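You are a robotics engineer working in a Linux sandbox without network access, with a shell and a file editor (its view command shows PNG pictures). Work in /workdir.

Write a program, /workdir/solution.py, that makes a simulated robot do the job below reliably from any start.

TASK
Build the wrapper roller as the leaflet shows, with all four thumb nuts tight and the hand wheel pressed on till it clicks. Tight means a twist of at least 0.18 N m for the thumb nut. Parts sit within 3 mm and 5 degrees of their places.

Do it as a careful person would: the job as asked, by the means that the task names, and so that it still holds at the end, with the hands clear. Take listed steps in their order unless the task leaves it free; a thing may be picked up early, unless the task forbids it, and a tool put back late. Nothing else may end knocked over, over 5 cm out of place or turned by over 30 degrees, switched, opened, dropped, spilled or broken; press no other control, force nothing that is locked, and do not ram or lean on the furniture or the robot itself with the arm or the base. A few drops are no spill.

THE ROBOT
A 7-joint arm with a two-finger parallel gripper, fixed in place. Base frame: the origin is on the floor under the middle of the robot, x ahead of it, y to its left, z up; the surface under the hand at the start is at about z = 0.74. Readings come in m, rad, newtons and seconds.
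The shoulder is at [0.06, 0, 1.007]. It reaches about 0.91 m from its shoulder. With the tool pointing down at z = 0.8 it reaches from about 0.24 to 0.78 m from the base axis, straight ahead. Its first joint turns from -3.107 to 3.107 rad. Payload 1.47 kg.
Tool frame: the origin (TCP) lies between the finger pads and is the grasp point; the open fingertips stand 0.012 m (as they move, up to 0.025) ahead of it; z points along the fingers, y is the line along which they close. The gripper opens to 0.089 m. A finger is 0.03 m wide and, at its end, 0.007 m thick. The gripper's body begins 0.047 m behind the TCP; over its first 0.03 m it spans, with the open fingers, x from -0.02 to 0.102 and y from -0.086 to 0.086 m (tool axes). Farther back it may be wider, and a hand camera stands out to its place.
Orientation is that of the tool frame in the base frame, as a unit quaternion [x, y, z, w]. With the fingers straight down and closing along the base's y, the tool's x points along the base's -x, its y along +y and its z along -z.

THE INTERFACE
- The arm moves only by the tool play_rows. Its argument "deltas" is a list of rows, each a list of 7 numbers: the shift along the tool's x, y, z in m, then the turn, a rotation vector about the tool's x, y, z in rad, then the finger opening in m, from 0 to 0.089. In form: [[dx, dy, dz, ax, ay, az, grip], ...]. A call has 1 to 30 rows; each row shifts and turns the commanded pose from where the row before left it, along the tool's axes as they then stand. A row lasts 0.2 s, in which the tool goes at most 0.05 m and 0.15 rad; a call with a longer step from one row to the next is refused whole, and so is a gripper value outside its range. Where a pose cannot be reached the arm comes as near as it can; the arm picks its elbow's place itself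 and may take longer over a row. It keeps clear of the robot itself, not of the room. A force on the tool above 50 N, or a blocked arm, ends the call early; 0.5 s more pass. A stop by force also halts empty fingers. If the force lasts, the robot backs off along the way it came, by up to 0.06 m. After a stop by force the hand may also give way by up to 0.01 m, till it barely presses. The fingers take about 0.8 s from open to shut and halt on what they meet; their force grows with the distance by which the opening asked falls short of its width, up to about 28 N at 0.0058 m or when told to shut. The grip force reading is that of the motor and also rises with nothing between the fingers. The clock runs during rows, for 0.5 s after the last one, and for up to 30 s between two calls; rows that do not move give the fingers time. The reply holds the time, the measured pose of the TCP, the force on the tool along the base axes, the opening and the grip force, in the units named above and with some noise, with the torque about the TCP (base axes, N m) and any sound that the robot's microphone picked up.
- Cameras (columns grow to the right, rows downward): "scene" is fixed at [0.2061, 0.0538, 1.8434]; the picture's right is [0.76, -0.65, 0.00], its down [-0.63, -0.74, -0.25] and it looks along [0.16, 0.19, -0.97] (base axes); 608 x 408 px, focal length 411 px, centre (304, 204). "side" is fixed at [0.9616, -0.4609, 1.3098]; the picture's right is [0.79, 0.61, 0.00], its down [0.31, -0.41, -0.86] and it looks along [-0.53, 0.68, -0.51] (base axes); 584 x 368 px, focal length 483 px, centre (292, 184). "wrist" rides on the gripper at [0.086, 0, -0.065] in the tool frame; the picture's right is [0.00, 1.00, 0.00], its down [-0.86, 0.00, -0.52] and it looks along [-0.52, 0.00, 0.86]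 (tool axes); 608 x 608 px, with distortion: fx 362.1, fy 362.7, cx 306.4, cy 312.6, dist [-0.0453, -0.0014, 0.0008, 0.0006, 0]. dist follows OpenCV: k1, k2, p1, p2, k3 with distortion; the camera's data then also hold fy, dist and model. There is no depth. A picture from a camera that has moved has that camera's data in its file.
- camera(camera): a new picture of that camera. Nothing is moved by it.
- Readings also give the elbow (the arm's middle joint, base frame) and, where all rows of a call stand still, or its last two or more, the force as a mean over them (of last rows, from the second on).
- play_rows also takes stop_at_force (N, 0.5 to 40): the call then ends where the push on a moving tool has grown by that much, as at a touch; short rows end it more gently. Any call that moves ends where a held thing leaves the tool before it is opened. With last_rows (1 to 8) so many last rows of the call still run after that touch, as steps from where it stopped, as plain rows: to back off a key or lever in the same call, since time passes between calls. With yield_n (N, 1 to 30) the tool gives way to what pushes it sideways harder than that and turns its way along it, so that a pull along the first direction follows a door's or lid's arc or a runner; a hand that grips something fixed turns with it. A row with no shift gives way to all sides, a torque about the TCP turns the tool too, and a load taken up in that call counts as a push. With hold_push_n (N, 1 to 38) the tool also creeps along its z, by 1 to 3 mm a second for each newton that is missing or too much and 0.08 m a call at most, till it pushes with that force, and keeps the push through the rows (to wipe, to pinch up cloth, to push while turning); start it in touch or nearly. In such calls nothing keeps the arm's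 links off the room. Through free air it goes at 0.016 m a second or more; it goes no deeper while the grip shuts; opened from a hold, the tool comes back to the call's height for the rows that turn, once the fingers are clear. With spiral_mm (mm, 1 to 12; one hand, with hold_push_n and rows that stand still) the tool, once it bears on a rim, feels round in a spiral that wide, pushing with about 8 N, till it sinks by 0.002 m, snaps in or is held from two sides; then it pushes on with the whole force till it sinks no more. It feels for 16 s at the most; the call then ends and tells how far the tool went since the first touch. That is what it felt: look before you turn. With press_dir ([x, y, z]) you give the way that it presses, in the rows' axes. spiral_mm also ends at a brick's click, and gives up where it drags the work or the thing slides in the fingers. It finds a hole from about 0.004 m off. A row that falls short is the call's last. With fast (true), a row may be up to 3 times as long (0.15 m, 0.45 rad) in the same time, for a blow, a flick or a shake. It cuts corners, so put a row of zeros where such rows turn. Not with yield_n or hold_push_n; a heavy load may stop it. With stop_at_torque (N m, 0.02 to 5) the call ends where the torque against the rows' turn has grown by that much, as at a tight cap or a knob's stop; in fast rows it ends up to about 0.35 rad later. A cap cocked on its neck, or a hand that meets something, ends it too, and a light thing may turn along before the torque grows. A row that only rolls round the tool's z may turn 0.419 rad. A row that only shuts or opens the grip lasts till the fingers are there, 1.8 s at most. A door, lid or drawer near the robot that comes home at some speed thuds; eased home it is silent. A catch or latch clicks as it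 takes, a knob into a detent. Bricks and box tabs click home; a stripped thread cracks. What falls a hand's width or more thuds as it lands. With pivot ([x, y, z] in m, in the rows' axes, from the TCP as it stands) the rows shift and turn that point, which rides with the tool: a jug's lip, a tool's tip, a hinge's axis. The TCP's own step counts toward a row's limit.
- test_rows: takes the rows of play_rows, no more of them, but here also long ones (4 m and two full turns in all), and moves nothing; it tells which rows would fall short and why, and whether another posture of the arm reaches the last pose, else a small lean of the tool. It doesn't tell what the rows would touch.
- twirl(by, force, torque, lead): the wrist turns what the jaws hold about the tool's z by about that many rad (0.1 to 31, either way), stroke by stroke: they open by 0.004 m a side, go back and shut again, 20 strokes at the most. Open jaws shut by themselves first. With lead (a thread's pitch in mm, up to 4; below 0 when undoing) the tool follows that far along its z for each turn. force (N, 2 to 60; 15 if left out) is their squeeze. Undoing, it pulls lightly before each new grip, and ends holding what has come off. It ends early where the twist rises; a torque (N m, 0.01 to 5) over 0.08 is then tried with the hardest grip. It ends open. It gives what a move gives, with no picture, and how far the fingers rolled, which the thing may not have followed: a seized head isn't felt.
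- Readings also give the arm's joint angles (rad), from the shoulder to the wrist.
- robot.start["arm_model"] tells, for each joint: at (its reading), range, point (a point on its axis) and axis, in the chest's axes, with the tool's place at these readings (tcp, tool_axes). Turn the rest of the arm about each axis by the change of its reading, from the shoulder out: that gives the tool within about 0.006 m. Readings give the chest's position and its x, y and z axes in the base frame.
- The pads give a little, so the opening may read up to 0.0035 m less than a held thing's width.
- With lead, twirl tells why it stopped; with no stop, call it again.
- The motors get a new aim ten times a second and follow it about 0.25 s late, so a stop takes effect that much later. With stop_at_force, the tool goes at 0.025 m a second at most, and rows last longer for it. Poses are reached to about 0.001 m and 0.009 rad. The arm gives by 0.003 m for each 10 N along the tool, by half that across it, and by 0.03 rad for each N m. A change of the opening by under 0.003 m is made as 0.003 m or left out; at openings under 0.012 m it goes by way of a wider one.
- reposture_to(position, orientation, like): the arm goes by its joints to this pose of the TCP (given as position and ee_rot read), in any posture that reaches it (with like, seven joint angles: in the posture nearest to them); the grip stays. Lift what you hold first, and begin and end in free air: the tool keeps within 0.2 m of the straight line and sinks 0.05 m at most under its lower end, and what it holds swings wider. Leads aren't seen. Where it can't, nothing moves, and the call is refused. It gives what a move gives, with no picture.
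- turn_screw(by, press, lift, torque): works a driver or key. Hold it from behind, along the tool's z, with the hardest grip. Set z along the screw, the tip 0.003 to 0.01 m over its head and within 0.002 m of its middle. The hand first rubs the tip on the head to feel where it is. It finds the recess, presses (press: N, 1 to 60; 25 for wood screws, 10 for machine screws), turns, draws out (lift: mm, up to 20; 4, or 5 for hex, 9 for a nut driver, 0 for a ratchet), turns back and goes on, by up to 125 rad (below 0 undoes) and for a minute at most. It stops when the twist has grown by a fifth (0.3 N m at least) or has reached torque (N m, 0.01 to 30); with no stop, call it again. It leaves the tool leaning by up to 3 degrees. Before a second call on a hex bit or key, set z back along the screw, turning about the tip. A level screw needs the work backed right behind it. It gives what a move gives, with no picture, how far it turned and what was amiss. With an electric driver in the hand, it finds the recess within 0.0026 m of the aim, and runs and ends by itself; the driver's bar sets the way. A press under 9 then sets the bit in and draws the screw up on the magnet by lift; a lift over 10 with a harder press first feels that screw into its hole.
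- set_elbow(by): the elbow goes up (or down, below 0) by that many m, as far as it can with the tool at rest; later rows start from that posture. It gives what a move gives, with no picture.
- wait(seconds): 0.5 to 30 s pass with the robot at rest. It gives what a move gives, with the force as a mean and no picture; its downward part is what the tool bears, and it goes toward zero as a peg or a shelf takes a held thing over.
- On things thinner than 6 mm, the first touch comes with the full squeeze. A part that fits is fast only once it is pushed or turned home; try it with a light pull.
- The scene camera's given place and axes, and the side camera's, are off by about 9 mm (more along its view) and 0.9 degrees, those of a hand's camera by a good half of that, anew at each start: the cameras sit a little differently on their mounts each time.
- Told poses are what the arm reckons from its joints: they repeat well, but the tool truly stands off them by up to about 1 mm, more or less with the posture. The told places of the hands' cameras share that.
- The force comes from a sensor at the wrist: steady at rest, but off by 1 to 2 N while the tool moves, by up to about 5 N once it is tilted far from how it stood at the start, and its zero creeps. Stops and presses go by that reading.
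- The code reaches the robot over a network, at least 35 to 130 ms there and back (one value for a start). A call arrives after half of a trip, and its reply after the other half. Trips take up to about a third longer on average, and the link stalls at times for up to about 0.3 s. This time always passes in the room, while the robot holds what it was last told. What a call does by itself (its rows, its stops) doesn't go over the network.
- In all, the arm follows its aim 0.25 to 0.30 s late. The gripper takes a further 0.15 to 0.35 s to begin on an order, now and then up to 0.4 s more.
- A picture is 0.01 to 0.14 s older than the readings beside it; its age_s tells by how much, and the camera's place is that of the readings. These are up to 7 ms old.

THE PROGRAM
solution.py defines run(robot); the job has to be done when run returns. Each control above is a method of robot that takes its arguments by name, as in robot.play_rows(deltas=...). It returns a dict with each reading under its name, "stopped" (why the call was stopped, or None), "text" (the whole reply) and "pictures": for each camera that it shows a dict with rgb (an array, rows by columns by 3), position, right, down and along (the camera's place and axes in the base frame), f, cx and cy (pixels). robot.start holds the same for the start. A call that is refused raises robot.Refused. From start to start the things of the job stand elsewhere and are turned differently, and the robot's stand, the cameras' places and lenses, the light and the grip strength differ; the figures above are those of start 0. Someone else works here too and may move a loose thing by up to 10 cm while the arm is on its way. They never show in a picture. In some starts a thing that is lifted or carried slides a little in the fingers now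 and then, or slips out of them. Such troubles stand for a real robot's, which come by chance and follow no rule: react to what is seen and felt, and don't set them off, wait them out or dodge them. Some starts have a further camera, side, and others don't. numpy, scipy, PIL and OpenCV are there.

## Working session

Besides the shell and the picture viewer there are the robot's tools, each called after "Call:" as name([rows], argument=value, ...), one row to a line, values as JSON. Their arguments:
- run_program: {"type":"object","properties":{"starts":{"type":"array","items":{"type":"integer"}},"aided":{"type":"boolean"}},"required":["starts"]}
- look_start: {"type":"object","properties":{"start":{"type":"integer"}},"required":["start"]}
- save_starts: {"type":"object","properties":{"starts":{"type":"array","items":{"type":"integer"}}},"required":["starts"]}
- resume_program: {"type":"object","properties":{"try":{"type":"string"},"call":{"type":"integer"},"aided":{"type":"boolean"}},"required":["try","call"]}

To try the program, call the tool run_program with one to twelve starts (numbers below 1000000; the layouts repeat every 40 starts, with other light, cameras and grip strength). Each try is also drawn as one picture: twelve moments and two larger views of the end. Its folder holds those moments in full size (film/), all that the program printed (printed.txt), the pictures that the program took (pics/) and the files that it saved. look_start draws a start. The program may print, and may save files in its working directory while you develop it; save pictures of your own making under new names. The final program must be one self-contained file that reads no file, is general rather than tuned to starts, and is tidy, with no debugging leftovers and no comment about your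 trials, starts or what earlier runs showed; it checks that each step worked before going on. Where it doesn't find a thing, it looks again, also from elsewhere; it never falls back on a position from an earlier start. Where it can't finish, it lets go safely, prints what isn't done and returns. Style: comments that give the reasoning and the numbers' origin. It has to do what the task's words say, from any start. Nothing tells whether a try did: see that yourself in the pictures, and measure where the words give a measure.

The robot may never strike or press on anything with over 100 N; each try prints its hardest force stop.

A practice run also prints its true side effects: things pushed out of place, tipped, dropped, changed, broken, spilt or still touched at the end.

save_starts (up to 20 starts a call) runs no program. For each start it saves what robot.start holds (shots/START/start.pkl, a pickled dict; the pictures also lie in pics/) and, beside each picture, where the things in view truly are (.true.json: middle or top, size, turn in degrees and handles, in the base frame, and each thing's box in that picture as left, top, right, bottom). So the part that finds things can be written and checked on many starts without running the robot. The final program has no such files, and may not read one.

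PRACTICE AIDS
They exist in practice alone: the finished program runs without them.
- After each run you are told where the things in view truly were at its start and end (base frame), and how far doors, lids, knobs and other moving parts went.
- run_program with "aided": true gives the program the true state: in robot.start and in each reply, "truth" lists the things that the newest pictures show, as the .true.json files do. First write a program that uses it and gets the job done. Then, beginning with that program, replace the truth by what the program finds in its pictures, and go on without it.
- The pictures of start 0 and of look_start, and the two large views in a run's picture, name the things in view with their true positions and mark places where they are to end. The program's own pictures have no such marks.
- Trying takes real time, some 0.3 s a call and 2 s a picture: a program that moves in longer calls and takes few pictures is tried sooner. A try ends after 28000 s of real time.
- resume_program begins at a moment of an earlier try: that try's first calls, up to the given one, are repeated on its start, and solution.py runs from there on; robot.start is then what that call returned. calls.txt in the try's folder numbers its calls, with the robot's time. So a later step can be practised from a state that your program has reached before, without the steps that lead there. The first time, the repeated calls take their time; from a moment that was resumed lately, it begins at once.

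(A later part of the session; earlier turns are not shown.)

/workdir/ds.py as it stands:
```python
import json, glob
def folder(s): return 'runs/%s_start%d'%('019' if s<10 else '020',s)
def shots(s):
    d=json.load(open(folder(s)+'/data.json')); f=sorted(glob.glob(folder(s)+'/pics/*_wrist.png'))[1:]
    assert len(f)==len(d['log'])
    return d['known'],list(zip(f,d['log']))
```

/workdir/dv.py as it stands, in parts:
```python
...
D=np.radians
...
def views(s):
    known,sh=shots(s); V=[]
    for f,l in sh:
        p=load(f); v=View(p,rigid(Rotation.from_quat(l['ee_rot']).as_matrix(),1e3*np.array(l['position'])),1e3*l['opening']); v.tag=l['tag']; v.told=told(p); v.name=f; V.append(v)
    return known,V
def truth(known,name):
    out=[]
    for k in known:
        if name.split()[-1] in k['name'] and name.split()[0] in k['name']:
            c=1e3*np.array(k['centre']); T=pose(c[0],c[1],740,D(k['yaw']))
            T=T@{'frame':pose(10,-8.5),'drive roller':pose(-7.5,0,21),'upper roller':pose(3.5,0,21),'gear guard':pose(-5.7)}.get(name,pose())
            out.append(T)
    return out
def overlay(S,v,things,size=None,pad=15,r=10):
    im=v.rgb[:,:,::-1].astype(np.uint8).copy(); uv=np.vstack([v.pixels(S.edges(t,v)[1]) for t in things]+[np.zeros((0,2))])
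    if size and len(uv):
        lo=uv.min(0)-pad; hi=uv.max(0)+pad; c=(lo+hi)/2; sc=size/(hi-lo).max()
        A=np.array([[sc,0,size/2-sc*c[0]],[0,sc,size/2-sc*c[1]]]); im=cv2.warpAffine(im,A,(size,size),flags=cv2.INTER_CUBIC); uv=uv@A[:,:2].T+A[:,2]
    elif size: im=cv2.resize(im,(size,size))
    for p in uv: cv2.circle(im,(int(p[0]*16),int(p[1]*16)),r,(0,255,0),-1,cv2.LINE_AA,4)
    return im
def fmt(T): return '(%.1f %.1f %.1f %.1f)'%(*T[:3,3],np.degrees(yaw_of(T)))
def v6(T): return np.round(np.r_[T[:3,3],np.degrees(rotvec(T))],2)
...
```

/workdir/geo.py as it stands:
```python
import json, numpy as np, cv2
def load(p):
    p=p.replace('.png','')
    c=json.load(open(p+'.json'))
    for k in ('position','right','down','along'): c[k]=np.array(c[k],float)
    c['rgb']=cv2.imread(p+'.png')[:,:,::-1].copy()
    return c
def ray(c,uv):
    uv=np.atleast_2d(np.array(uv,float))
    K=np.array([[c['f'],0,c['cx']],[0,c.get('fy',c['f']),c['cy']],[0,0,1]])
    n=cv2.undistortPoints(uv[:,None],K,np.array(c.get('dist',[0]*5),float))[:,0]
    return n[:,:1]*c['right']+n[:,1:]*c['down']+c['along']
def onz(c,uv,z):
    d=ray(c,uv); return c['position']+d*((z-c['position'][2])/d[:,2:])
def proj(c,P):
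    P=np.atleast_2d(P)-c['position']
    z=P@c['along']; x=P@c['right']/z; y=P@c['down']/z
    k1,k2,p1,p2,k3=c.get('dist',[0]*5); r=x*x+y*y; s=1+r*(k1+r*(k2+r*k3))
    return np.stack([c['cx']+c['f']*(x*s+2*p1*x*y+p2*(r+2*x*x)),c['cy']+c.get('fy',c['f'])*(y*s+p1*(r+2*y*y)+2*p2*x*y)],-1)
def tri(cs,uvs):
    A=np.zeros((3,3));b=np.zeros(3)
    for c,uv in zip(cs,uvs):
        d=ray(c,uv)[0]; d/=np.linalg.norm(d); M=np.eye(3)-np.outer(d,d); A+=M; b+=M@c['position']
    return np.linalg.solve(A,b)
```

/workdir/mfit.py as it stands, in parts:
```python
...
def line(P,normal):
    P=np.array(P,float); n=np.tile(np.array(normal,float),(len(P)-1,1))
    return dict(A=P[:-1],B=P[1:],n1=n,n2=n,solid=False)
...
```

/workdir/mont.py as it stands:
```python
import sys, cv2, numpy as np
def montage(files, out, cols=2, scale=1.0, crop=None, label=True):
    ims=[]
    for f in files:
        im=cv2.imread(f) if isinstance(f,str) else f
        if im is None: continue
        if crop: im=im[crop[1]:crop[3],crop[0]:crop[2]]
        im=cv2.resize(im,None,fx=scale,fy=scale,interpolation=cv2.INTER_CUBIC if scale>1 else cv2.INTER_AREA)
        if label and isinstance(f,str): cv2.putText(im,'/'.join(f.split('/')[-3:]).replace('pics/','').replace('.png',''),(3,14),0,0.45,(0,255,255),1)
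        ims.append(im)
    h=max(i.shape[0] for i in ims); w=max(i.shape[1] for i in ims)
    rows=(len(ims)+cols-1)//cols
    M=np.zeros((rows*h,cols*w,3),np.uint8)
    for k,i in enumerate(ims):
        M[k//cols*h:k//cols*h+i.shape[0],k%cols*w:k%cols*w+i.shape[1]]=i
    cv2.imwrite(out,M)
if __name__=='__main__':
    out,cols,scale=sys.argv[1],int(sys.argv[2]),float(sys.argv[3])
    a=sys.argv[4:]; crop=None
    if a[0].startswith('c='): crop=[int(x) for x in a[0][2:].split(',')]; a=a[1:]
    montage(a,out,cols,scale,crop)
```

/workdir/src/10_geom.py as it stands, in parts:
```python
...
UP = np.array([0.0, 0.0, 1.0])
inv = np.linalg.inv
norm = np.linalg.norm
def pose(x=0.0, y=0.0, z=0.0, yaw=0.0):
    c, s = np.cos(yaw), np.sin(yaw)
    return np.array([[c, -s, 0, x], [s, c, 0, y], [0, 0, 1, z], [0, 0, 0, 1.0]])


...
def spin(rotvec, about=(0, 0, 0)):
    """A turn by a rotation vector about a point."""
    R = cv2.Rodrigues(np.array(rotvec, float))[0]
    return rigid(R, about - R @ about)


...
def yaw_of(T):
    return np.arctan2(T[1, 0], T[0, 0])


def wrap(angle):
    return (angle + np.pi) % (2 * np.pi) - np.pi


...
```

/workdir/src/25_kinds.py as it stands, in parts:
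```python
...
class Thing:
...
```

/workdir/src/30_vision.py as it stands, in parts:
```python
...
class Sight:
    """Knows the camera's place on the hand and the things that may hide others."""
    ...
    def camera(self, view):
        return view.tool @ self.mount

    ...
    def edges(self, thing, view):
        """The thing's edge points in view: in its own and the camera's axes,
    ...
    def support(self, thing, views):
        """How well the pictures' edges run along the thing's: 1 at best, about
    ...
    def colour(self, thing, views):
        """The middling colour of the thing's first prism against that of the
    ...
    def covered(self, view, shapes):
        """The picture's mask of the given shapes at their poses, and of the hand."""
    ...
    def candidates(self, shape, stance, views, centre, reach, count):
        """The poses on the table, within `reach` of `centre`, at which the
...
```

View /workdir/v/a.png

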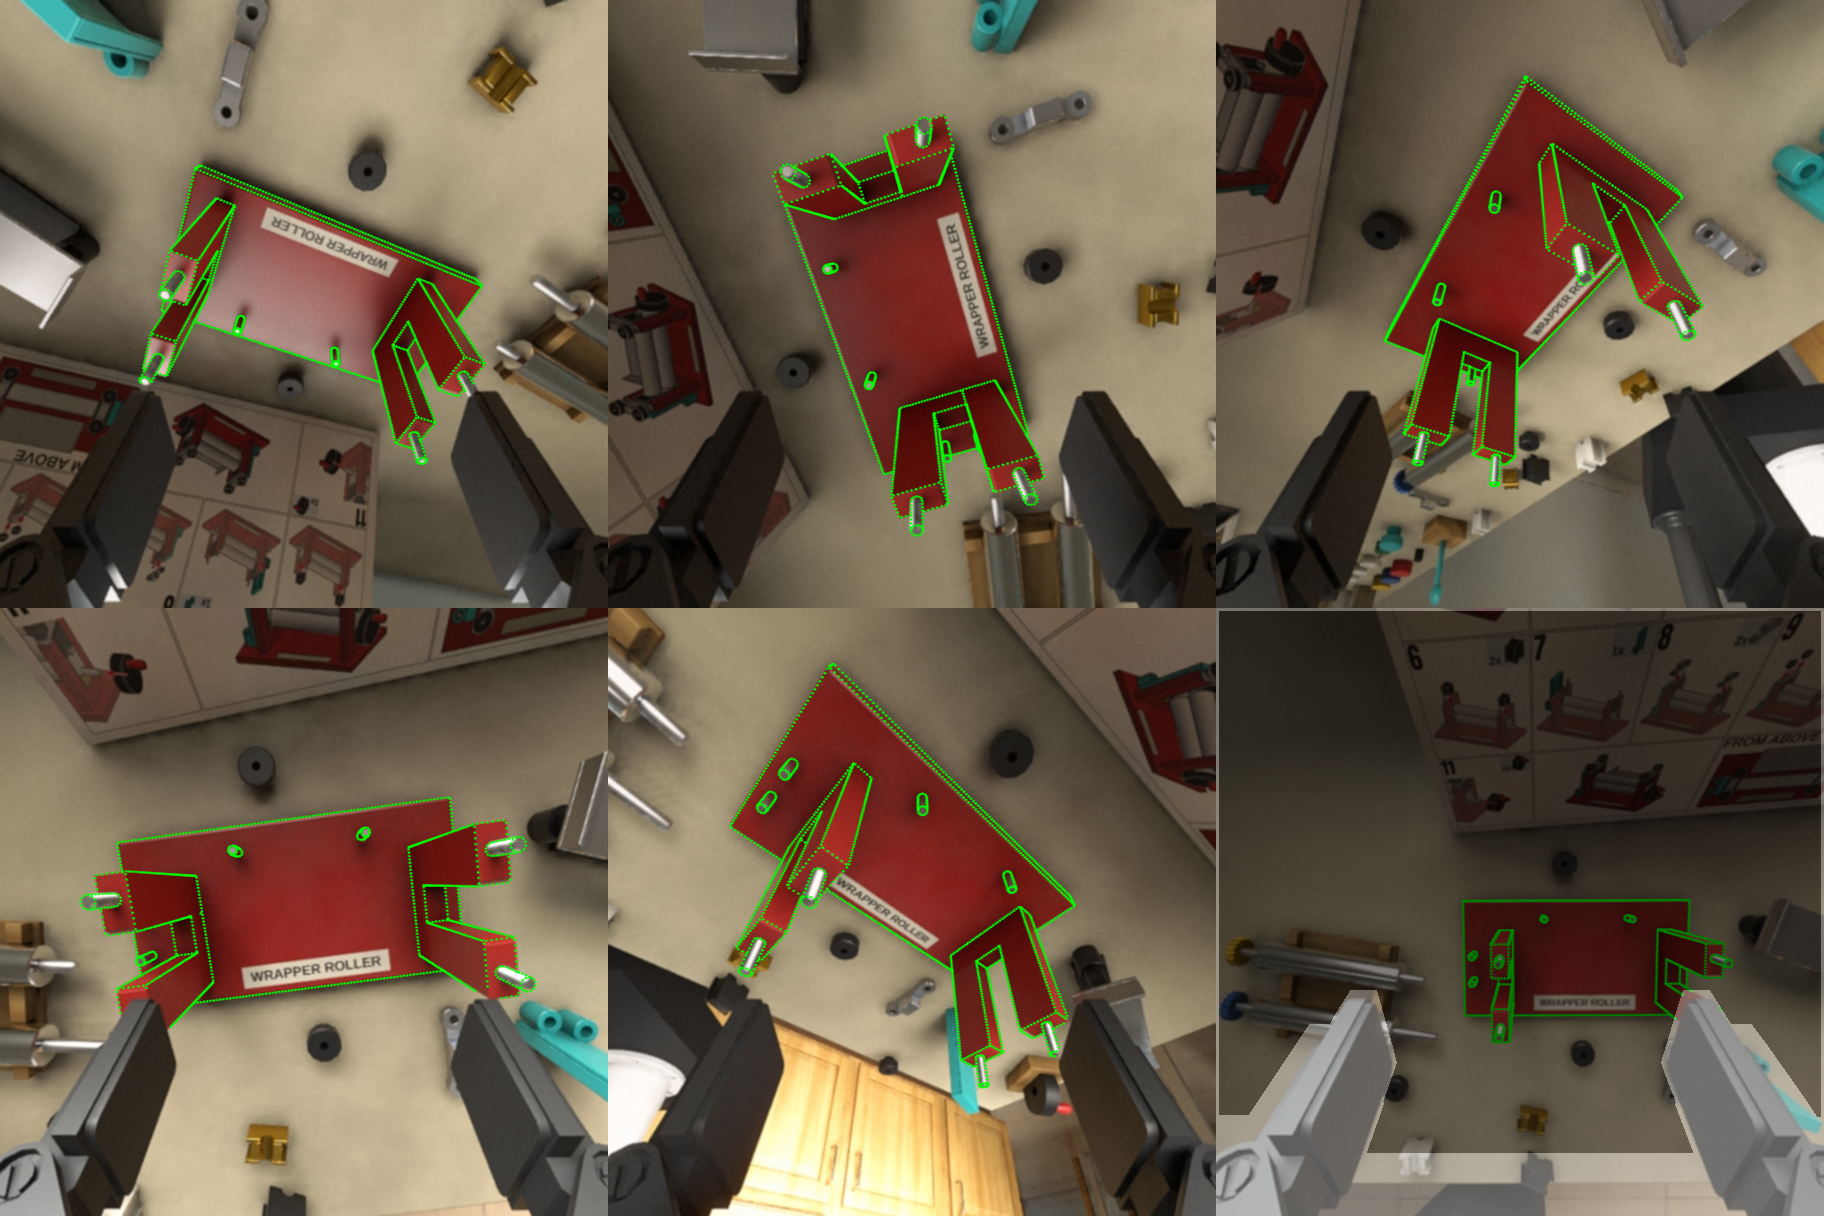

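```bash
cd /workdir && cat > t.py <<'EOF'
from dv import *
cv2.setNumThreads(1)
FL=ON_TABLE*[1,1,.01,1,1,1]
for s in map(int,sys.argv[1:]):
    t0=time.time(); known,V=views(s); M=inv(V[0].tool)@V[0].told
    S=Sight(M); F=truth(known,'frame')[0]; sv=V[:11]
    C=S.candidates(FRAME.shape,FRAME.stance,sv,F[:2,3]+[40,-30],250,1); R=[]
    for T in (C[0],C[0]@spin(np.pi*UP,FRAME.shape.middle)):
        S.mount=M; f=Thing(FRAME,T); S.things=[f]; S.fit(f,sv,FL,(12,10,8,6,4,3,2),calibrate=True); R.append((S.support(f,sv),f,S.mount))
    _,f,S.mount=max(R,key=lambda r:r[0]); S.things=[f]; m1=S.mount
    fv=[v for v in V if v.tag=='frame']
    S.fit(f,sv+fv,FL,(10,8,6,4,3,2,2),calibrate=True); print(s,'%.2f %.2f'%(R[0][0],R[1][0]),fmt(inv(F)@f.pose),v6(inv(M)@S.mount),v6(inv(m1)@S.mount),np.round([S.support(f,[v]) for v in fv],2),np.round(S.colour(f,sv),2),flush=True)
    pickle.dump((S.mount,f.pose),open('v/cal%d.pkl'%s,'wb'))
EOF
export OMP_NUM_THREADS=1 OPENBLAS_NUM_THREADS=1; (python3 t.py 0 1 2 3 4 5 6 7 8 9 > v/o1.txt 2>&1 & python3 t.py 10 11 12 13 14 15 16 17 18 19 > v/o2.txt 2>&1; wait); cat v/o1.txt v/o2.txt
cat > t2.py <<'EOF'
from dv import *
cv2.setNumThreads(1)
for s in map(int,sys.argv[1:]):
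    known,V=views(s); m,F=pickle.load(open('v/cal%d.pkl'%s,'rb')); S=Sight(m); S.things=[Thing(FRAME,F)]; sv=V[:11]; out=[]
    for k in PARTS:
        t0=time.time(); C=S.candidates(k.shape,k.stance,sv,F[:2,3]*.9,560,8 if k.count==1 else 16); t1=time.time(); tr=truth(known,k.name)
        for rank,(T,sc) in enumerate(zip(C,S.scores)):
            t=Thing(k,T); S.fit(t,sv,reaches=(4,3,2)); e=min([(norm((t.pose-x)[:2,3]),np.degrees((yaw_of(t.pose)-yaw_of(x)+k.period/2)%k.period-k.period/2)) for x in tr]+[(999,0)])
            out.append((s,k.name,rank,float(sc),S.support(t,sv),S.colour(t,sv),e,t.pose))
        print(s,k.name,'%.1f %.1f'%(t1-t0,time.time()-t1),end='; ',flush=True)
    pickle.dump(out,open('v/det%d.pkl'%s,'wb')); print()
EOF
(python3 t2.py 3 & python3 t2.py 16; wait); python3 - <<'EOF'
import pickle,numpy as np
for s in (3,16):
  last=None
  for s,n,rank,sc,su,col,e,T in pickle.load(open('/workdir/v/det%d.pkl'%s,'rb')):
    if e[0]<8 or su>.45 or rank<1: print(s,n,rank,'%.2f %.2f'%(sc,su),None if col is None else np.round(col,2),np.round(e,1))
EOF
```

```text
0 0.80 0.38 (-0.4 0.7 -0.0 -0.1) [ 4.51 -4.52 -4.88  0.24  0.09  0.38] [-2.01  0.32 -0.34  0.08  0.03 -0.18] [0.79 0.77 0.75 0.75 0.8  0.76 0.78] [0.9  0.35 0.38]
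1 0.39 0.76 (0.3 0.2 -0.0 0.3) [  0.25   0.61 -10.34  -0.08  -0.31  -0.01] [ 1.07  1.3   0.16  0.08 -0.09  0.04] [0.77 0.72 0.71 0.7  0.77 0.75 0.76] [0.82 0.32 0.35]
2 0.78 0.36 (0.4 -0.0 0.0 -0.1) [-0.09  6.26  2.76 -0.19 -0.1   0.06] [-1.5  -0.25  0.16 -0.12  0.06 -0.1 ] [0.78 0.67 0.74 0.75 0.78 0.77 0.79] [0.84 0.38 0.42]
3 0.75 0.35 (-0.4 0.1 -0.0 0.0) [-2.5   1.08 -2.5   0.07 -0.22  0.2 ] [ 0.22  1.24  0.79 -0.05 -0.04 -0.02] [0.8  0.71 0.76 0.73 0.76 0.75 0.77] [0.83 0.32 0.33]
4 0.70 0.33 (0.4 0.3 -0.0 -0.1) [-6.55  2.85 -2.64 -0.14  0.58  0.23] [-3.01  2.83  0.86  0.08  0.2  -0.11] [0.73 0.64 0.68 0.67 0.73 0.75 0.74] [0.75 0.31 0.33]
5 0.75 0.36 (-0.5 -0.0 -0.0 0.3) [-2.02 -2.37 -2.42 -0.2  -0.05 -0.46] [ 0.08 -0.22  0.87 -0.32  0.06  0.07] [0.78 0.72 0.75 0.75 0.8  0.77 0.72] [0.82 0.3  0.32]
6 0.73 0.36 (0.8 -0.1 -0.0 -0.4) [ 0.2  -3.25 -1.92 -0.66 -0.1   0.12] [ 1.41  1.34  0.7  -0.08 -0.13  0.06] [0.72 0.66 0.7  0.73 0.77 0.75 0.75] [0.8  0.31 0.34]
7 0.32 0.72 (-0.1 -0.3 -0.0 -0.0) [ -0.55   0.14 -14.55   0.11  -0.41  -0.25] [-0.61  1.33  0.36 -0.07  0.06 -0.04] [0.79 0.7  0.7  0.69 0.73 0.74 0.76] [0.83 0.32 0.33]
8 0.32 0.70 (0.6 -0.2 -0.0 -0.2) [ 0.32 -9.65 -8.33 -0.41  0.13 -0.12] [ 0.84 -0.33 -0.07 -0.03  0.03  0.04] [0.71 0.67 0.67 0.7  0.73 0.7  0.74] [0.72 0.3  0.32]
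9 0.74 0.43 (0.2 0.4 -0.0 0.2) [-0.91  6.53  1.71 -0.2  -0.25  0.08] [-0.86  2.15  0.68  0.09  0.01 -0.13] [0.74 0.73 0.77 0.71 0.74 0.73 0.77] [0.73 0.27 0.3 ]
10 0.80 0.43 (-0.4 -0.1 -0.0 0.2) [-1.96 -1.79 -5.   -0.28  0.24 -0.39] [-2.2  -0.16 -0.4  -0.09  0.14 -0.07] [0.81 0.79 0.75 0.77 0.8  0.76 0.78] [0.8  0.37 0.41]
11 0.72 0.34 (-0.1 0.3 -0.0 0.1) [-4.44 -8.65 -1.78 -0.16  0.04  0.05] [-1.72  0.57  0.57  0.08 -0.06 -0.19] [0.77 0.72 0.74 0.7  0.74 0.73 0.75] [0.79 0.28 0.3 ]
12 0.77 0.37 (-0.4 0.5 -0.0 -0.4) [ 0.75  1.32  8.14 -0.26  0.12 -0.11] [ 1.17  0.85  0.63 -0.09  0.01  0.08] [0.8  0.76 0.77 0.79 0.74 0.81 0.78] [0.77 0.32 0.34]
13 0.80 0.40 (0.1 -0.4 -0.0 -0.2) [ 0.68  4.71  4.4  -0.25 -0.6  -0.2 ] [-2.6   1.56  0.5   0.11  0.08 -0.17] [0.78 0.76 0.76 0.77 0.81 0.78 0.79] [0.79 0.34 0.36]
14 0.32 0.79 (0.1 -0.4 -0.0 -0.3) [ 3.92 -0.01 -7.22 -0.1  -0.23  0.45] [ 2.43  0.88 -0.2  -0.14  0.03  0.19] [0.81 0.75 0.75 0.75 0.78 0.8  0.75] [0.81 0.38 0.42]
15 0.31 0.72 (-0.1 0.5 0.0 0.0) [-1.14  5.94  5.7  -0.2  -0.11  0.57] [-0.5   0.82  0.42 -0.    0.01 -0.06] [0.72 0.69 0.72 0.69 0.77 0.73 0.73] [0.83 0.32 0.34]
16 0.81 0.40 (-0.6 -0.1 -0.0 -0.5) [-3.21  0.78 -5.3  -0.47  0.26 -0.14] [ 0.79  0.6   0.41 -0.   -0.05  0.03] [0.81 0.78 0.75 0.77 0.8  0.81 0.79] [0.82 0.34 0.37]
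17 0.79 0.43 (0.3 -0.1 -0.0 -0.3) [-2.04  0.75 -0.22 -0.1   0.03  0.2 ] [-4.42  0.54  0.46 -0.05  0.16 -0.21] [0.79 0.77 0.76 0.76 0.79 0.78 0.75] [0.83 0.44 0.49]
18 0.71 0.38 (0.7 -0.5 -0.0 -0.3) [  0.06   5.85 -10.02  -0.32  -0.01  -0.23] [ 2.98  0.68  0.02 -0.09 -0.15  0.18] [0.76 0.74 0.74 0.69 0.7  0.71 0.72] [0.73 0.28 0.3 ]
19 0.76 0.35 (0.2 -0.3 -0.0 -0.1) [-1.02 -1.88 -0.9  -0.26  0.34  0.3 ] [-0.12  0.91  0.36 -0.01 -0.07 -0.07] [0.8  0.73 0.77 0.74 0.75 0.78 0.76] [0.84 0.3  0.32]
16 drive roller 0.9 1.9; 3 drive roller 0.8 1.8; 16 upper roller 0.9 1.7; 3 upper roller 0.9 1.7; 16 feed table 0.9 2.2; 3 feed table 0.9 2.6; 16 gear guard 1.6 1.6; 3 gear guard 1.5 1.7; 16 hand wheel 6.8 0.9; 3 hand wheel 7.0 0.9; 16 yoke 5.0 3.3; 3 yoke 5.1 3.7; 16 brass bearing 2.5 2.2; 3 brass bearing 2.7 2.3; 16 white bearing 2.7 1.8; 3 white bearing 2.6 1.7; 16 black bearing 2.4 2.3; 3 black bearing 2.4 2.1; 16 thumb nut 1.7 2.5; 
3 thumb nut 1.5 2.3; 
3 drive roller 0 0.54 0.68 [0.42 0.46 0.6 ] [ 0.2 -0.5]
3 drive roller 1 0.48 0.59 [0.72 0.64 0.47] [60.6 -0.5]
3 upper roller 0 0.53 0.66 [0.72 0.64 0.48] [ 0.3 -0.4]
3 upper roller 1 0.52 0.66 [0.42 0.47 0.61] [60.9 -0.7]
3 feed table 0 0.69 0.75 [0.97 1.02 1.18] [0.8 0.2]
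3 gear guard 0 0.44 0.72 [0.39 0.79 0.83] [0.5 0.9]
3 gear guard 7 0.26 0.45 [0.34 0.71 0.76] [  29.4 -179.4]
3 hand wheel 0 0.42 0.66 [0.4  0.35 0.3 ] [999   0]
3 hand wheel 5 0.30 0.54 [0.73 0.72 0.56] [999   0]
3 yoke 0 0.59 0.66 [0.76 0.77 0.86] [0.7 0.1]
3 yoke 1 0.53 0.64 [0.67 0.66 0.72] [0.5 0.1]
3 brass bearing 0 0.32 0.48 [0.55 0.43 0.17] [ 0.3 -0.3]
3 brass bearing 1 0.31 0.49 [0.62 0.5  0.2 ] [0.3 0.3]
3 white bearing 0 0.45 0.58 [1.01 1.06 1.19] [ 0.6 -0.4]
3 white bearing 1 0.35 0.55 [0.85 0.87 0.93] [ 0.8 -0.7]
3 white bearing 3 0.26 0.47 [0.28 0.29 0.33] [83.6 84.2]
3 black bearing 0 0.48 0.64 [0.28 0.29 0.33] [0.5 0.1]
3 black bearing 1 0.40 0.55 [1.02 1.07 1.22] [204.6 -83.4]
3 thumb nut 0 0.73 0.81 [0.42 0.41 0.41] [0.8 2.7]
3 thumb nut 1 0.72 0.77 [0.36 0.36 0.39] [209.    2.5]
3 thumb nut 2 0.71 0.79 [0.47 0.49 0.52] [0.2 6.3]
3 thumb nut 3 0.71 0.77 [0.35 0.35 0.37] [ 0.3 -4.4]
3 thumb nut 6 0.38 0.49 [0.45 0.58 0.5 ] [489.6  -3.5]
3 thumb nut 7 0.37 0.48 [0.31 0.59 0.46] [502.2   4.4]
16 drive roller 0 0.49 0.64 [0.33 0.39 0.56] [1.6 0.1]
16 drive roller 1 0.43 0.58 [0.73 0.64 0.33] [60.6 -0.3]
16 upper roller 0 0.46 0.52 [0.34 0.39 0.59] [63.9 -2.7]
16 upper roller 1 0.46 0.68 [0.72 0.61 0.32] [0.6 0.1]
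16 feed table 0 0.65 0.82 [1.08 1.12 1.29] [ 0.3 -0. ]
16 gear guard 0 0.42 0.80 [0.37 0.73 0.78] [0.6 0.1]
16 hand wheel 0 0.47 0.77 [0.32 0.29 0.27] [999   0]
16 yoke 0 0.55 0.62 [0.65 0.67 0.73] [ 0.2 -0.4]
16 yoke 2 0.50 0.46 [1.13 1.13 1.23] [123.    0.8]
16 yoke 5 0.41 0.59 [0.7  0.72 0.77] [0.2 0.8]
16 brass bearing 0 0.38 0.54 [0.65 0.52 0.22] [0.4 0.5]
16 brass bearing 1 0.34 0.28 [0.56 0.45 0.18] [ 7.2 -0.5]
16 white bearing 0 0.46 0.60 [1.   1.04 1.15] [0.5 0.5]
16 white bearing 1 0.42 0.58 [1.01 1.05 1.16] [0.2 1.5]
16 black bearing 0 0.52 0.64 [0.27 0.28 0.32] [ 0.2 -0.6]
16 black bearing 1 0.42 0.59 [0.29 0.31 0.33] [0.4 1.5]
16 black bearing 15 0.34 0.52 [1.02 1.06 1.18] [341.6  68.4]
16 thumb nut 0 0.77 0.82 [0.38 0.39 0.4 ] [ 0.8 -2.5]
16 thumb nut 1 0.77 0.85 [0.3  0.31 0.35] [1. 6.]
16 thumb nut 2 0.77 0.82 [0.33 0.34 0.36] [76.9  6. ]
16 thumb nut 3 0.74 0.82 [0.39 0.39 0.4 ] [ 0.4 -2.7]
16 thumb nut 4 0.42 0.46 [0.75 0.77 0.8 ] [277.1   2.1]
```

```bash
cd /workdir && export OMP_NUM_THREADS=1 OPENBLAS_NUM_THREADS=1; cat > t3.py <<'EOF'
from dv import *
ims=[]
for s,kinds in ((3,[BRASS,WHITE,BLACK,YOKE,NUT,GUARD]),(16,[BRASS,WHITE,BLACK,YOKE,FEED,GUARD]),(10,[BRASS,WHITE,DRIVE])):
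    known,V=views(s); m,F=pickle.load(open('v/cal%d.pkl'%s,'rb')); S=Sight(m)
    for k in kinds:
        for T,v in list(zip(truth(known,k.name),[v for v in V if k.name.split()[0] in v.tag and k.name.split()[-1] in v.tag]))[:2 if k in (BRASS,WHITE) else 1]:
            t=Thing(k,T); S.fit(t,[v]); print(s,k.name,fmt(inv(T)@t.pose),'%.2f'%S.support(t,[v])); ims.append(overlay(S,v,[t],260,6,8))
montage(ims,'v/a.png',7)
EOF
python3 t3.py; (python3 t2.py 0 1 2 4 5 6 7 8 9 > v/o1.txt 2>&1 & python3 t2.py 10 11 12 13 14 15 17 18 19 > v/o2.txt 2>&1 &) 
```

```text
3 brass bearing (-0.2 -0.3 -0.0 -0.2) 0.58
3 brass bearing (0.7 -0.2 -0.0 0.7) 0.56
3 white bearing (-0.5 -0.2 0.0 0.2) 0.56
3 white bearing (-0.1 -0.8 0.0 0.4) 0.56
3 black bearing (0.2 -0.3 -0.0 -0.0) 0.64
3 yoke (0.2 -0.3 -0.0 -0.1) 0.67
3 thumb nut (0.5 -0.4 -0.0 0.2) 0.80
3 gear guard (0.0 -0.4 -0.0 0.3) 0.85
16 brass bearing (-0.2 -0.4 -0.0 -0.1) 0.60
16 brass bearing (0.3 0.1 -0.0 -0.0) 0.63
16 white bearing (-0.2 0.0 0.0 0.1) 0.72
16 white bearing (-0.3 0.1 0.0 0.3) 0.60
16 black bearing (-0.1 -0.3 -0.0 -0.5) 0.70
16 yoke (-0.2 -0.5 0.0 -0.6) 0.64
16 feed table (0.4 -0.3 -0.0 0.2) 0.81
16 gear guard (-0.5 -0.3 -0.0 0.4) 0.85
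10 brass bearing (-0.3 -0.3 -0.0 -0.1) 0.58
10 brass bearing (-0.8 0.1 -0.0 0.1) 0.62
10 white bearing (-0.4 0.5 0.0 -0.0) 0.58
10 white bearing (-0.7 0.2 0.0 -0.0) 0.65
10 drive roller (-0.2 0.9 -0.0 -0.0) 0.66
```

View /workdir/v/a.png

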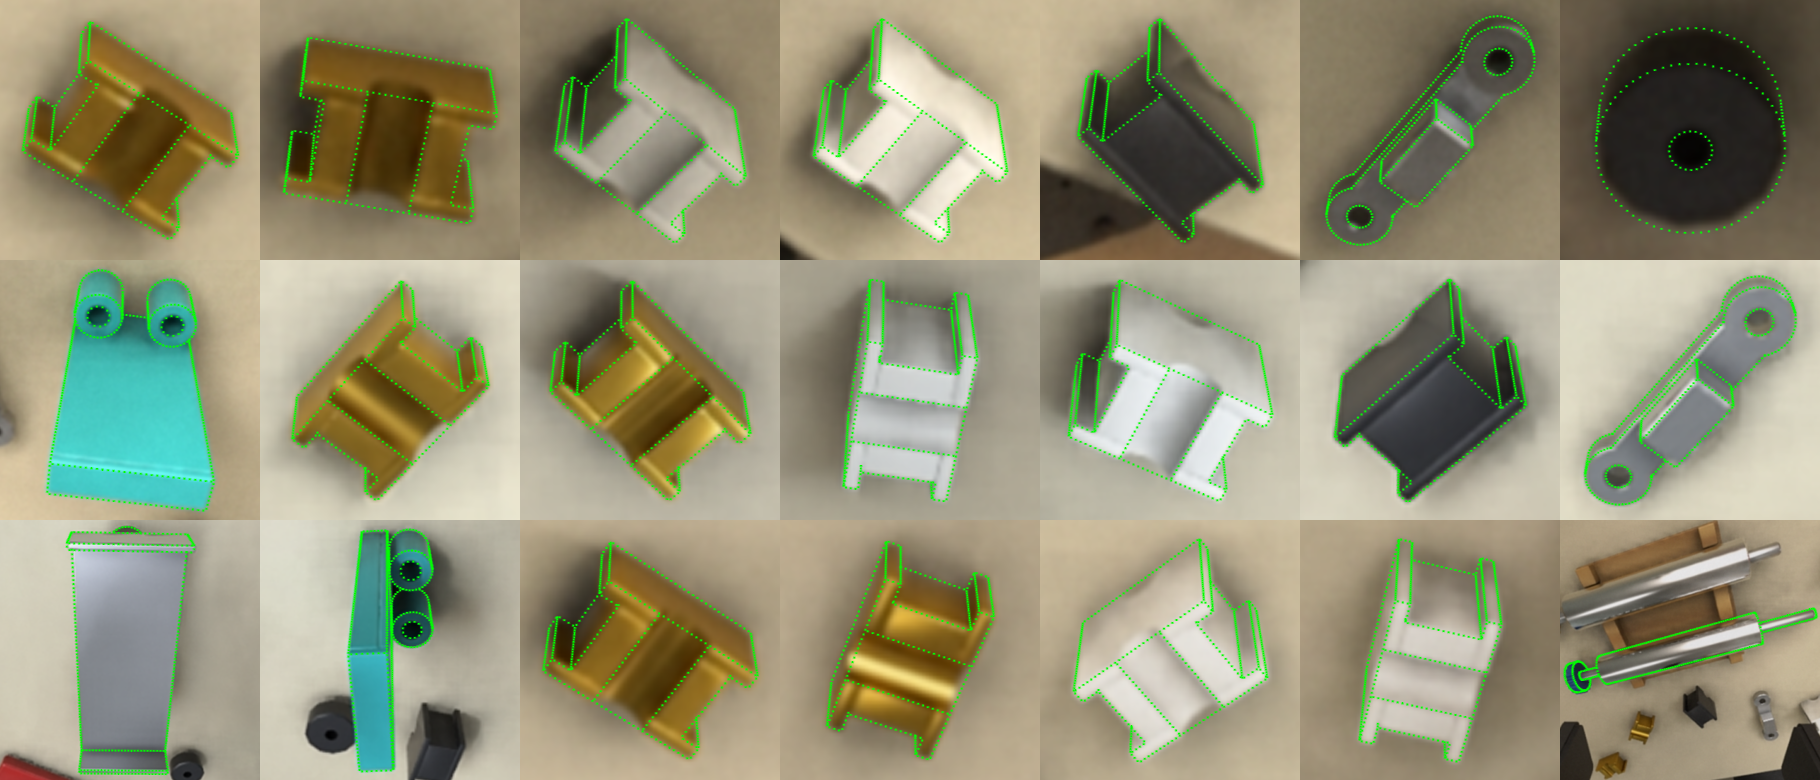

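```bash
cd /workdir && export OMP_NUM_THREADS=1 OPENBLAS_NUM_THREADS=1; cat > t3.py <<'EOF'
from dv import *
ims=[]
for s,(ia,ua),(ib,ub) in ((3,(8,(238,225)),(7,(337,125))),(16,(8,(205,311)),(7,(245,98)))):
    known,V=views(s); m,F=pickle.load(open('v/cal%d.pkl'%s,'rb')); S=Sight(m)
    def onz(v,uv):
        p=load(v.name); n=cv2.undistortPoints(np.array([[uv]],float),v.K,np.array(p['dist']))[0,0]; C=S.camera(v); d=C[:3,:3]@np.r_[n,1]; return C[:3,3]+d*(740-C[2,3])/d[2]
    a,b=onz(V[ia],ua),onz(V[ib],ub); print(a,b,norm(b-a)); L=pose(*(a+b)/2,np.arctan2(*(b-a)[1::-1]))
    def rect(v,lean,dy=0):
        P=L@pose(0,dy)@spin([D(90-lean),0,0]); G=np.array([[1,0,-250],[0,-1,360],[0,0,0],[0,0,1.]]); H=v.K@(inv(S.camera(v))@P)[:3]@G
        return [cv2.warpPerspective(x,H,(500,380),flags=cv2.INTER_LINEAR|cv2.WARP_INVERSE_MAP) for x in (v.rgb,1-S.covered(v,[]))]
    best=[]
    for lean in np.arange(15,40,1.):
      for dy in (-4,-2,0,2,4):
        R=[rect(v,lean,dy) for v in V[6:10]]; hp=[(lambda g:(g-cv2.GaussianBlur(g,(0,0),4))*k)(cv2.GaussianBlur(np.log(r[...,1]+10),(0,0),1)) for r,k in R]
        best.append((sum((hp[i]*hp[j])[30:360,40:460].sum() for i in range(4) for j in range(i)),lean,dy))
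    _,lean,dy=max(best); print(lean,dy)
    R=[rect(v,lean,dy) for v in V[6:11]]; im=sum(r*k[...,None] for r,k in R)/(sum(k for r,k in R)[...,None]+1e-3); im=cv2.resize((im[...,::-1]*1.4).clip(0,255).astype(np.uint8),None,fx=1.8,fy=1.8)
    for x in range(-200,201,50): cv2.putText(im,str(x),(int((x+250)*1.8),680),0,.4,(0,255,0)); cv2.line(im,(int((x+250)*1.8),660),(int((x+250)*1.8),680),(0,255,0))
    for y in range(0,351,50): cv2.putText(im,str(y),(0,int((360-y)*1.8)),0,.4,(0,255,0)); cv2.line(im,(0,int((360-y)*1.8)),(40,int((360-y)*1.8)),(0,255,0))
    ims.append(im)
montage(ims,'v/a.png',2)
EOF
python3 t3.py
```

```text
[476.2554323  521.25088993 740.        ] [790.98947556 245.52135346 740.        ] 418.43075324722133
30.0 -4
[634.0118752   -7.49840776 740.        ] [ 740.148858   -413.08847263  740.        ] 419.24737309011545
30.0 -4
```

View /workdir/v/a.png

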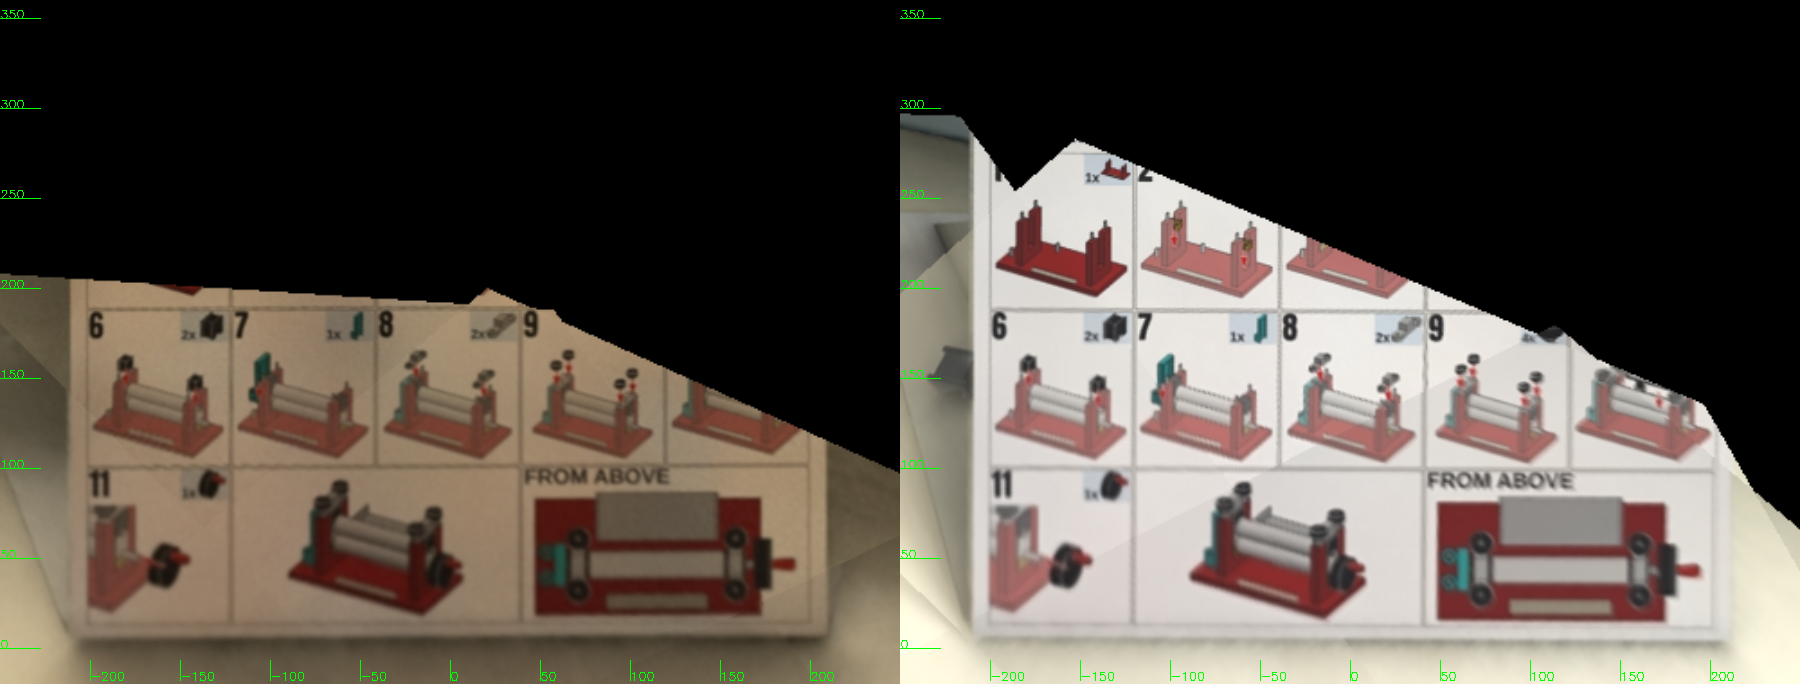

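```bash
cd /workdir && sleep 240; cat v/o1.txt v/o2.txt | cut -c1-30; cat > t4.py <<'EOF'
from dv import *
R=[r for s in range(20) for r in pickle.load(open('v/det%d.pkl'%s,'rb'))]
def feat(c): 
    l=np.log(c.clip(.02)); return np.array([l.mean(),l[0]-l[2],l[1]-(l[0]+l[2])/2])
for k in PARTS:
    rows=[r for r in R if r[1]==k.name]
    good=[r for r in rows if (r[6][0]<2.5 and (abs(r[6][1])<4 or k is NUT)) or (k is WHEEL and r[2]==0)]
    f=np.array([feat(r[5]) for r in good]); print(k.name,len(good),'of',20*(k.count if k is not NUT else 3),'worst rank',max(r[2] for r in good),'support',np.round(np.percentile([r[4] for r in good],[0,10,50]),2),'feat',np.round(f.min(0),2),np.round(f.max(0),2))
    lo,hi=f.min(0)-.15,f.max(0)+.15
    bad=sorted([(round(r[4],2),r[0],round(r[6][0]),round(r[6][1])) for r in rows if not any(r is g for g in good) and r[5] is not None and (feat(r[5])>lo).all() and (feat(r[5])<hi).all()])[::-1]
    print('     bad',[tuple(map(float,b)) for b in (bad[:5] if k is not NUT else bad[17:24])])
    if k is WHEEL: print([(r[0],round(r[4],2),round(norm(r[7][:2,3]-[60,0])),round(np.degrees(wrap(yaw_of(r[7])-np.arctan2(r[7][1,3],r[7][0,3]-60))))) for r in good])
EOF
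python3 t4.py
```

```text
0 drive roller 0.9 1.7; 0 uppe
1 drive roller 0.7 1.8; 1 uppe
2 drive roller 0.7 2.2; 2 uppe
4 drive roller 0.6 1.3; 4 uppe
5 drive roller 0.7 1.6; 5 uppe
6 drive roller 1.1 2.4; 6 uppe
7 drive roller 0.7 2.0; 7 uppe
11 drive roller 0.7 1.3; 11 up
12 drive roller 0.8 1.2; 12 up
13 drive roller 0.6 1.4; 13 up
14 drive roller 0.7 1.8; 14 up
15 drive roller 1.0 2.1; 15 up
17 drive roller 1.1 1.8; 17 upTraceback (most recent call last):
  File "/workdir/t4.py", line 2, in <module>
    R=[r for s in range(20) for r in pickle.load(open('v/det%d.pkl'%s,'rb'))]
                                                 ~~~~^^^^^^^^^^^^^^^^^^^^^^
FileNotFoundError: [Errno 2] No such file or directory: 'v/det7.pkl'
```

```bash
cd /workdir && while pgrep -f "t2.py" >/dev/null; do sleep 5; done; export OMP_NUM_THREADS=1; python3 t4.py
```

```text
drive roller 20 of 20 worst rank 0 support [0.57 0.68 0.73] feat [-0.88 -0.55 -0.15] [-0.55 -0.35 -0.02]
     bad []
upper roller 17 of 20 worst rank 2 support [0.52 0.62 0.68] feat [-0.65  0.42  0.09] [-0.4   0.81  0.24]
     bad [(0.74, 12.0, 3.0, 0.0)]
feed table 20 of 20 worst rank 1 support [0.68 0.69 0.75] feat [-0.35 -0.22 -0.08] [ 0.31 -0.08 -0.01]
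     bad [(0.42, 5.0, 287.0, -87.0), (0.41, 8.0, 370.0, 14.0), (0.4, 16.0, 350.0, 65.0), (0.38, 16.0, 467.0, 65.0), (0.38, 12.0, 256.0, -70.0)]
gear guard 20 of 20 worst rank 0 support [0.72 0.74 0.78] feat [-0.73 -1.05  0.21] [-0.33 -0.46  0.41]
     bad [(0.57, 19.0, 29.0, 180.0), (0.53, 5.0, 29.0, 180.0), (0.51, 8.0, 29.0, 180.0), (0.48, 12.0, 29.0, 180.0), (0.46, 17.0, 29.0, 180.0)]
hand wheel 20 of 20 worst rank 0 support [0.42 0.63 0.69] feat [-1.29 -0.11 -0.06] [0.13 0.36 0.03]
     bad [(0.69, 18.0, 999.0, 0.0), (0.54, 8.0, 999.0, 0.0), (0.54, 3.0, 999.0, 0.0), (0.51, 13.0, 999.0, 0.0), (0.51, 10.0, 999.0, 0.0)]
[(0, np.float64(0.71), 583, -35), (1, np.float64(0.69), 620, 1), (2, np.float64(0.7), 554, -34), (3, np.float64(0.66), 565, -17), (4, np.float64(0.68), 523, -27), (5, np.float64(0.64), 674, -20), (6, np.float64(0.69), 486, -30), (7, np.float64(0.67), 633, -15), (8, np.float64(0.69), 547, -33), (9, np.float64(0.66), 568, -59), (10, np.float64(0.69), 671, -62), (11, np.float64(0.7), 570, -36), (12, np.float64(0.7), 596, -54), (13, np.float64(0.69), 561, -35), (14, np.float64(0.7), 558, -13), (15, np.float64(0.6), 626, -44), (16, np.float64(0.77), 573, -7), (17, np.float64(0.66), 659, -21), (18, np.float64(0.42), 682, -11), (19, np.float64(0.7), 577, -50)]
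yoke 40 of 40 worst rank 5 support [0.54 0.58 0.62] feat [-0.51 -0.28 -0.06] [ 0.11 -0.05 -0.  ]
     bad [(0.46, 19.0, 154.0, 81.0), (0.46, 16.0, 123.0, 1.0), (0.45, 14.0, 150.0, 45.0), (0.44, 13.0, 113.0, -16.0), (0.44, 11.0, 212.0, 15.0)]
brass bearing 38 of 40 worst rank 3 support [0.46 0.49 0.53] feat [-1.07  0.91  0.28] [-0.68  1.23  0.39]
     bad [(0.31, 8.0, 10.0, 1.0), (0.3, 6.0, 10.0, 0.0), (0.28, 16.0, 7.0, -1.0), (0.28, 7.0, 11.0, -1.0)]
white bearing 40 of 40 worst rank 1 support [0.49 0.52 0.57] feat [-0.12 -0.17 -0.05] [ 0.13 -0.1  -0.02]
     bad [(0.46, 13.0, 503.0, -6.0), (0.3, 19.0, 369.0, 56.0), (0.29, 15.0, 500.0, 32.0), (0.29, 3.0, 335.0, 74.0), (0.26, 2.0, 781.0, -65.0)]
black bearing 38 of 40 worst rank 3 support [0.56 0.58 0.64] feat [-1.38 -0.21 -0.09] [-1.06 -0.06 -0.02]
     bad [(0.33, 17.0, 362.0, -81.0)]
thumb nut 60 of 60 worst rank 3 support [0.68 0.75 0.81] feat [-1.14 -0.17 -0.07] [-0.71  0.1   0.01]
     bad [(0.76, 5.0, 135.0, 3.0), (0.75, 7.0, 121.0, 5.0), (0.72, 11.0, 113.0, 2.0), (0.39, 10.0, 101.0, -4.0), (0.36, 18.0, 154.0, -2.0), (0.35, 1.0, 144.0, -3.0), (0.34, 7.0, 327.0, 5.0)]
```

```bash
cd /workdir && export OMP_NUM_THREADS=1; cat > t3.py <<'EOF'
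from dv import *
R=[r for s in range(20) for r in pickle.load(open('v/det%d.pkl'%s,'rb'))]
ims=[]
for s in range(20):
    known=shots(s)[0]; V=None
    for k in (UPPER,BRASS,BLACK):
        for T in truth(known,k.name):
            c=min([r for r in R if r[0]==s and r[1]==k.name],key=lambda r:norm((r[7]-T)[:2,3]))
            if norm((c[7]-T)[:2,3])>2.5 or abs(c[6][1])>4:
                V=V or views(s)[1]; m,F=pickle.load(open('v/cal%d.pkl'%s,'rb')); S=Sight(m); S.things=[Thing(FRAME,F)]
                t=Thing(k,T); S.fit(t,V[:11]); vs=[v for v in V[:11] if len(S.edges(t,v)[0])>20]
                print(s,k.name,'rank',c[2],'%.2f %.2f'%c[3:5],fmt(inv(T)@c[7]),'| from truth',fmt(inv(T)@t.pose),'%.2f'%S.support(t,V[:11]),len(vs))
                ims+=([overlay(S,v,[t],250,25,6) for v in vs]+[np.zeros((250,250,3),np.uint8)]*7)[:7]
montage(ims,'v/a.png',7)
EOF
python3 t3.py
```

```text
1 upper roller rank 0 0.51 0.59 (0.0 -0.5 -0.0 -179.9) | from truth (0.0 -0.4 -0.0 -0.0) 0.72 6
3 black bearing rank 11 0.36 0.32 (-181.2 -69.9 -0.0 -154.9) | from truth (0.2 -0.2 0.0 -0.4) 0.53 2
5 black bearing rank 7 0.37 0.45 (55.1 26.9 0.0 102.3) | from truth (0.4 0.3 0.0 0.4) 0.60 5
7 brass bearing rank 0 0.35 0.28 (0.1 -10.6 0.0 178.9) | from truth (0.3 -1.0 0.0 -0.2) 0.46 6
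12 upper roller rank 1 0.49 0.74 (-0.3 -2.5 -0.0 -0.3) | from truth (-0.3 -0.9 0.0 0.1) 0.60 3
15 upper roller rank 1 0.51 0.46 (-7.2 1.7 -0.0 -0.2) | from truth (0.1 -0.7 0.0 -0.6) 0.60 5
16 brass bearing rank 1 0.34 0.28 (-0.6 -7.2 0.0 179.5) | from truth (-0.4 -0.7 0.0 -0.8) 0.50 3
```

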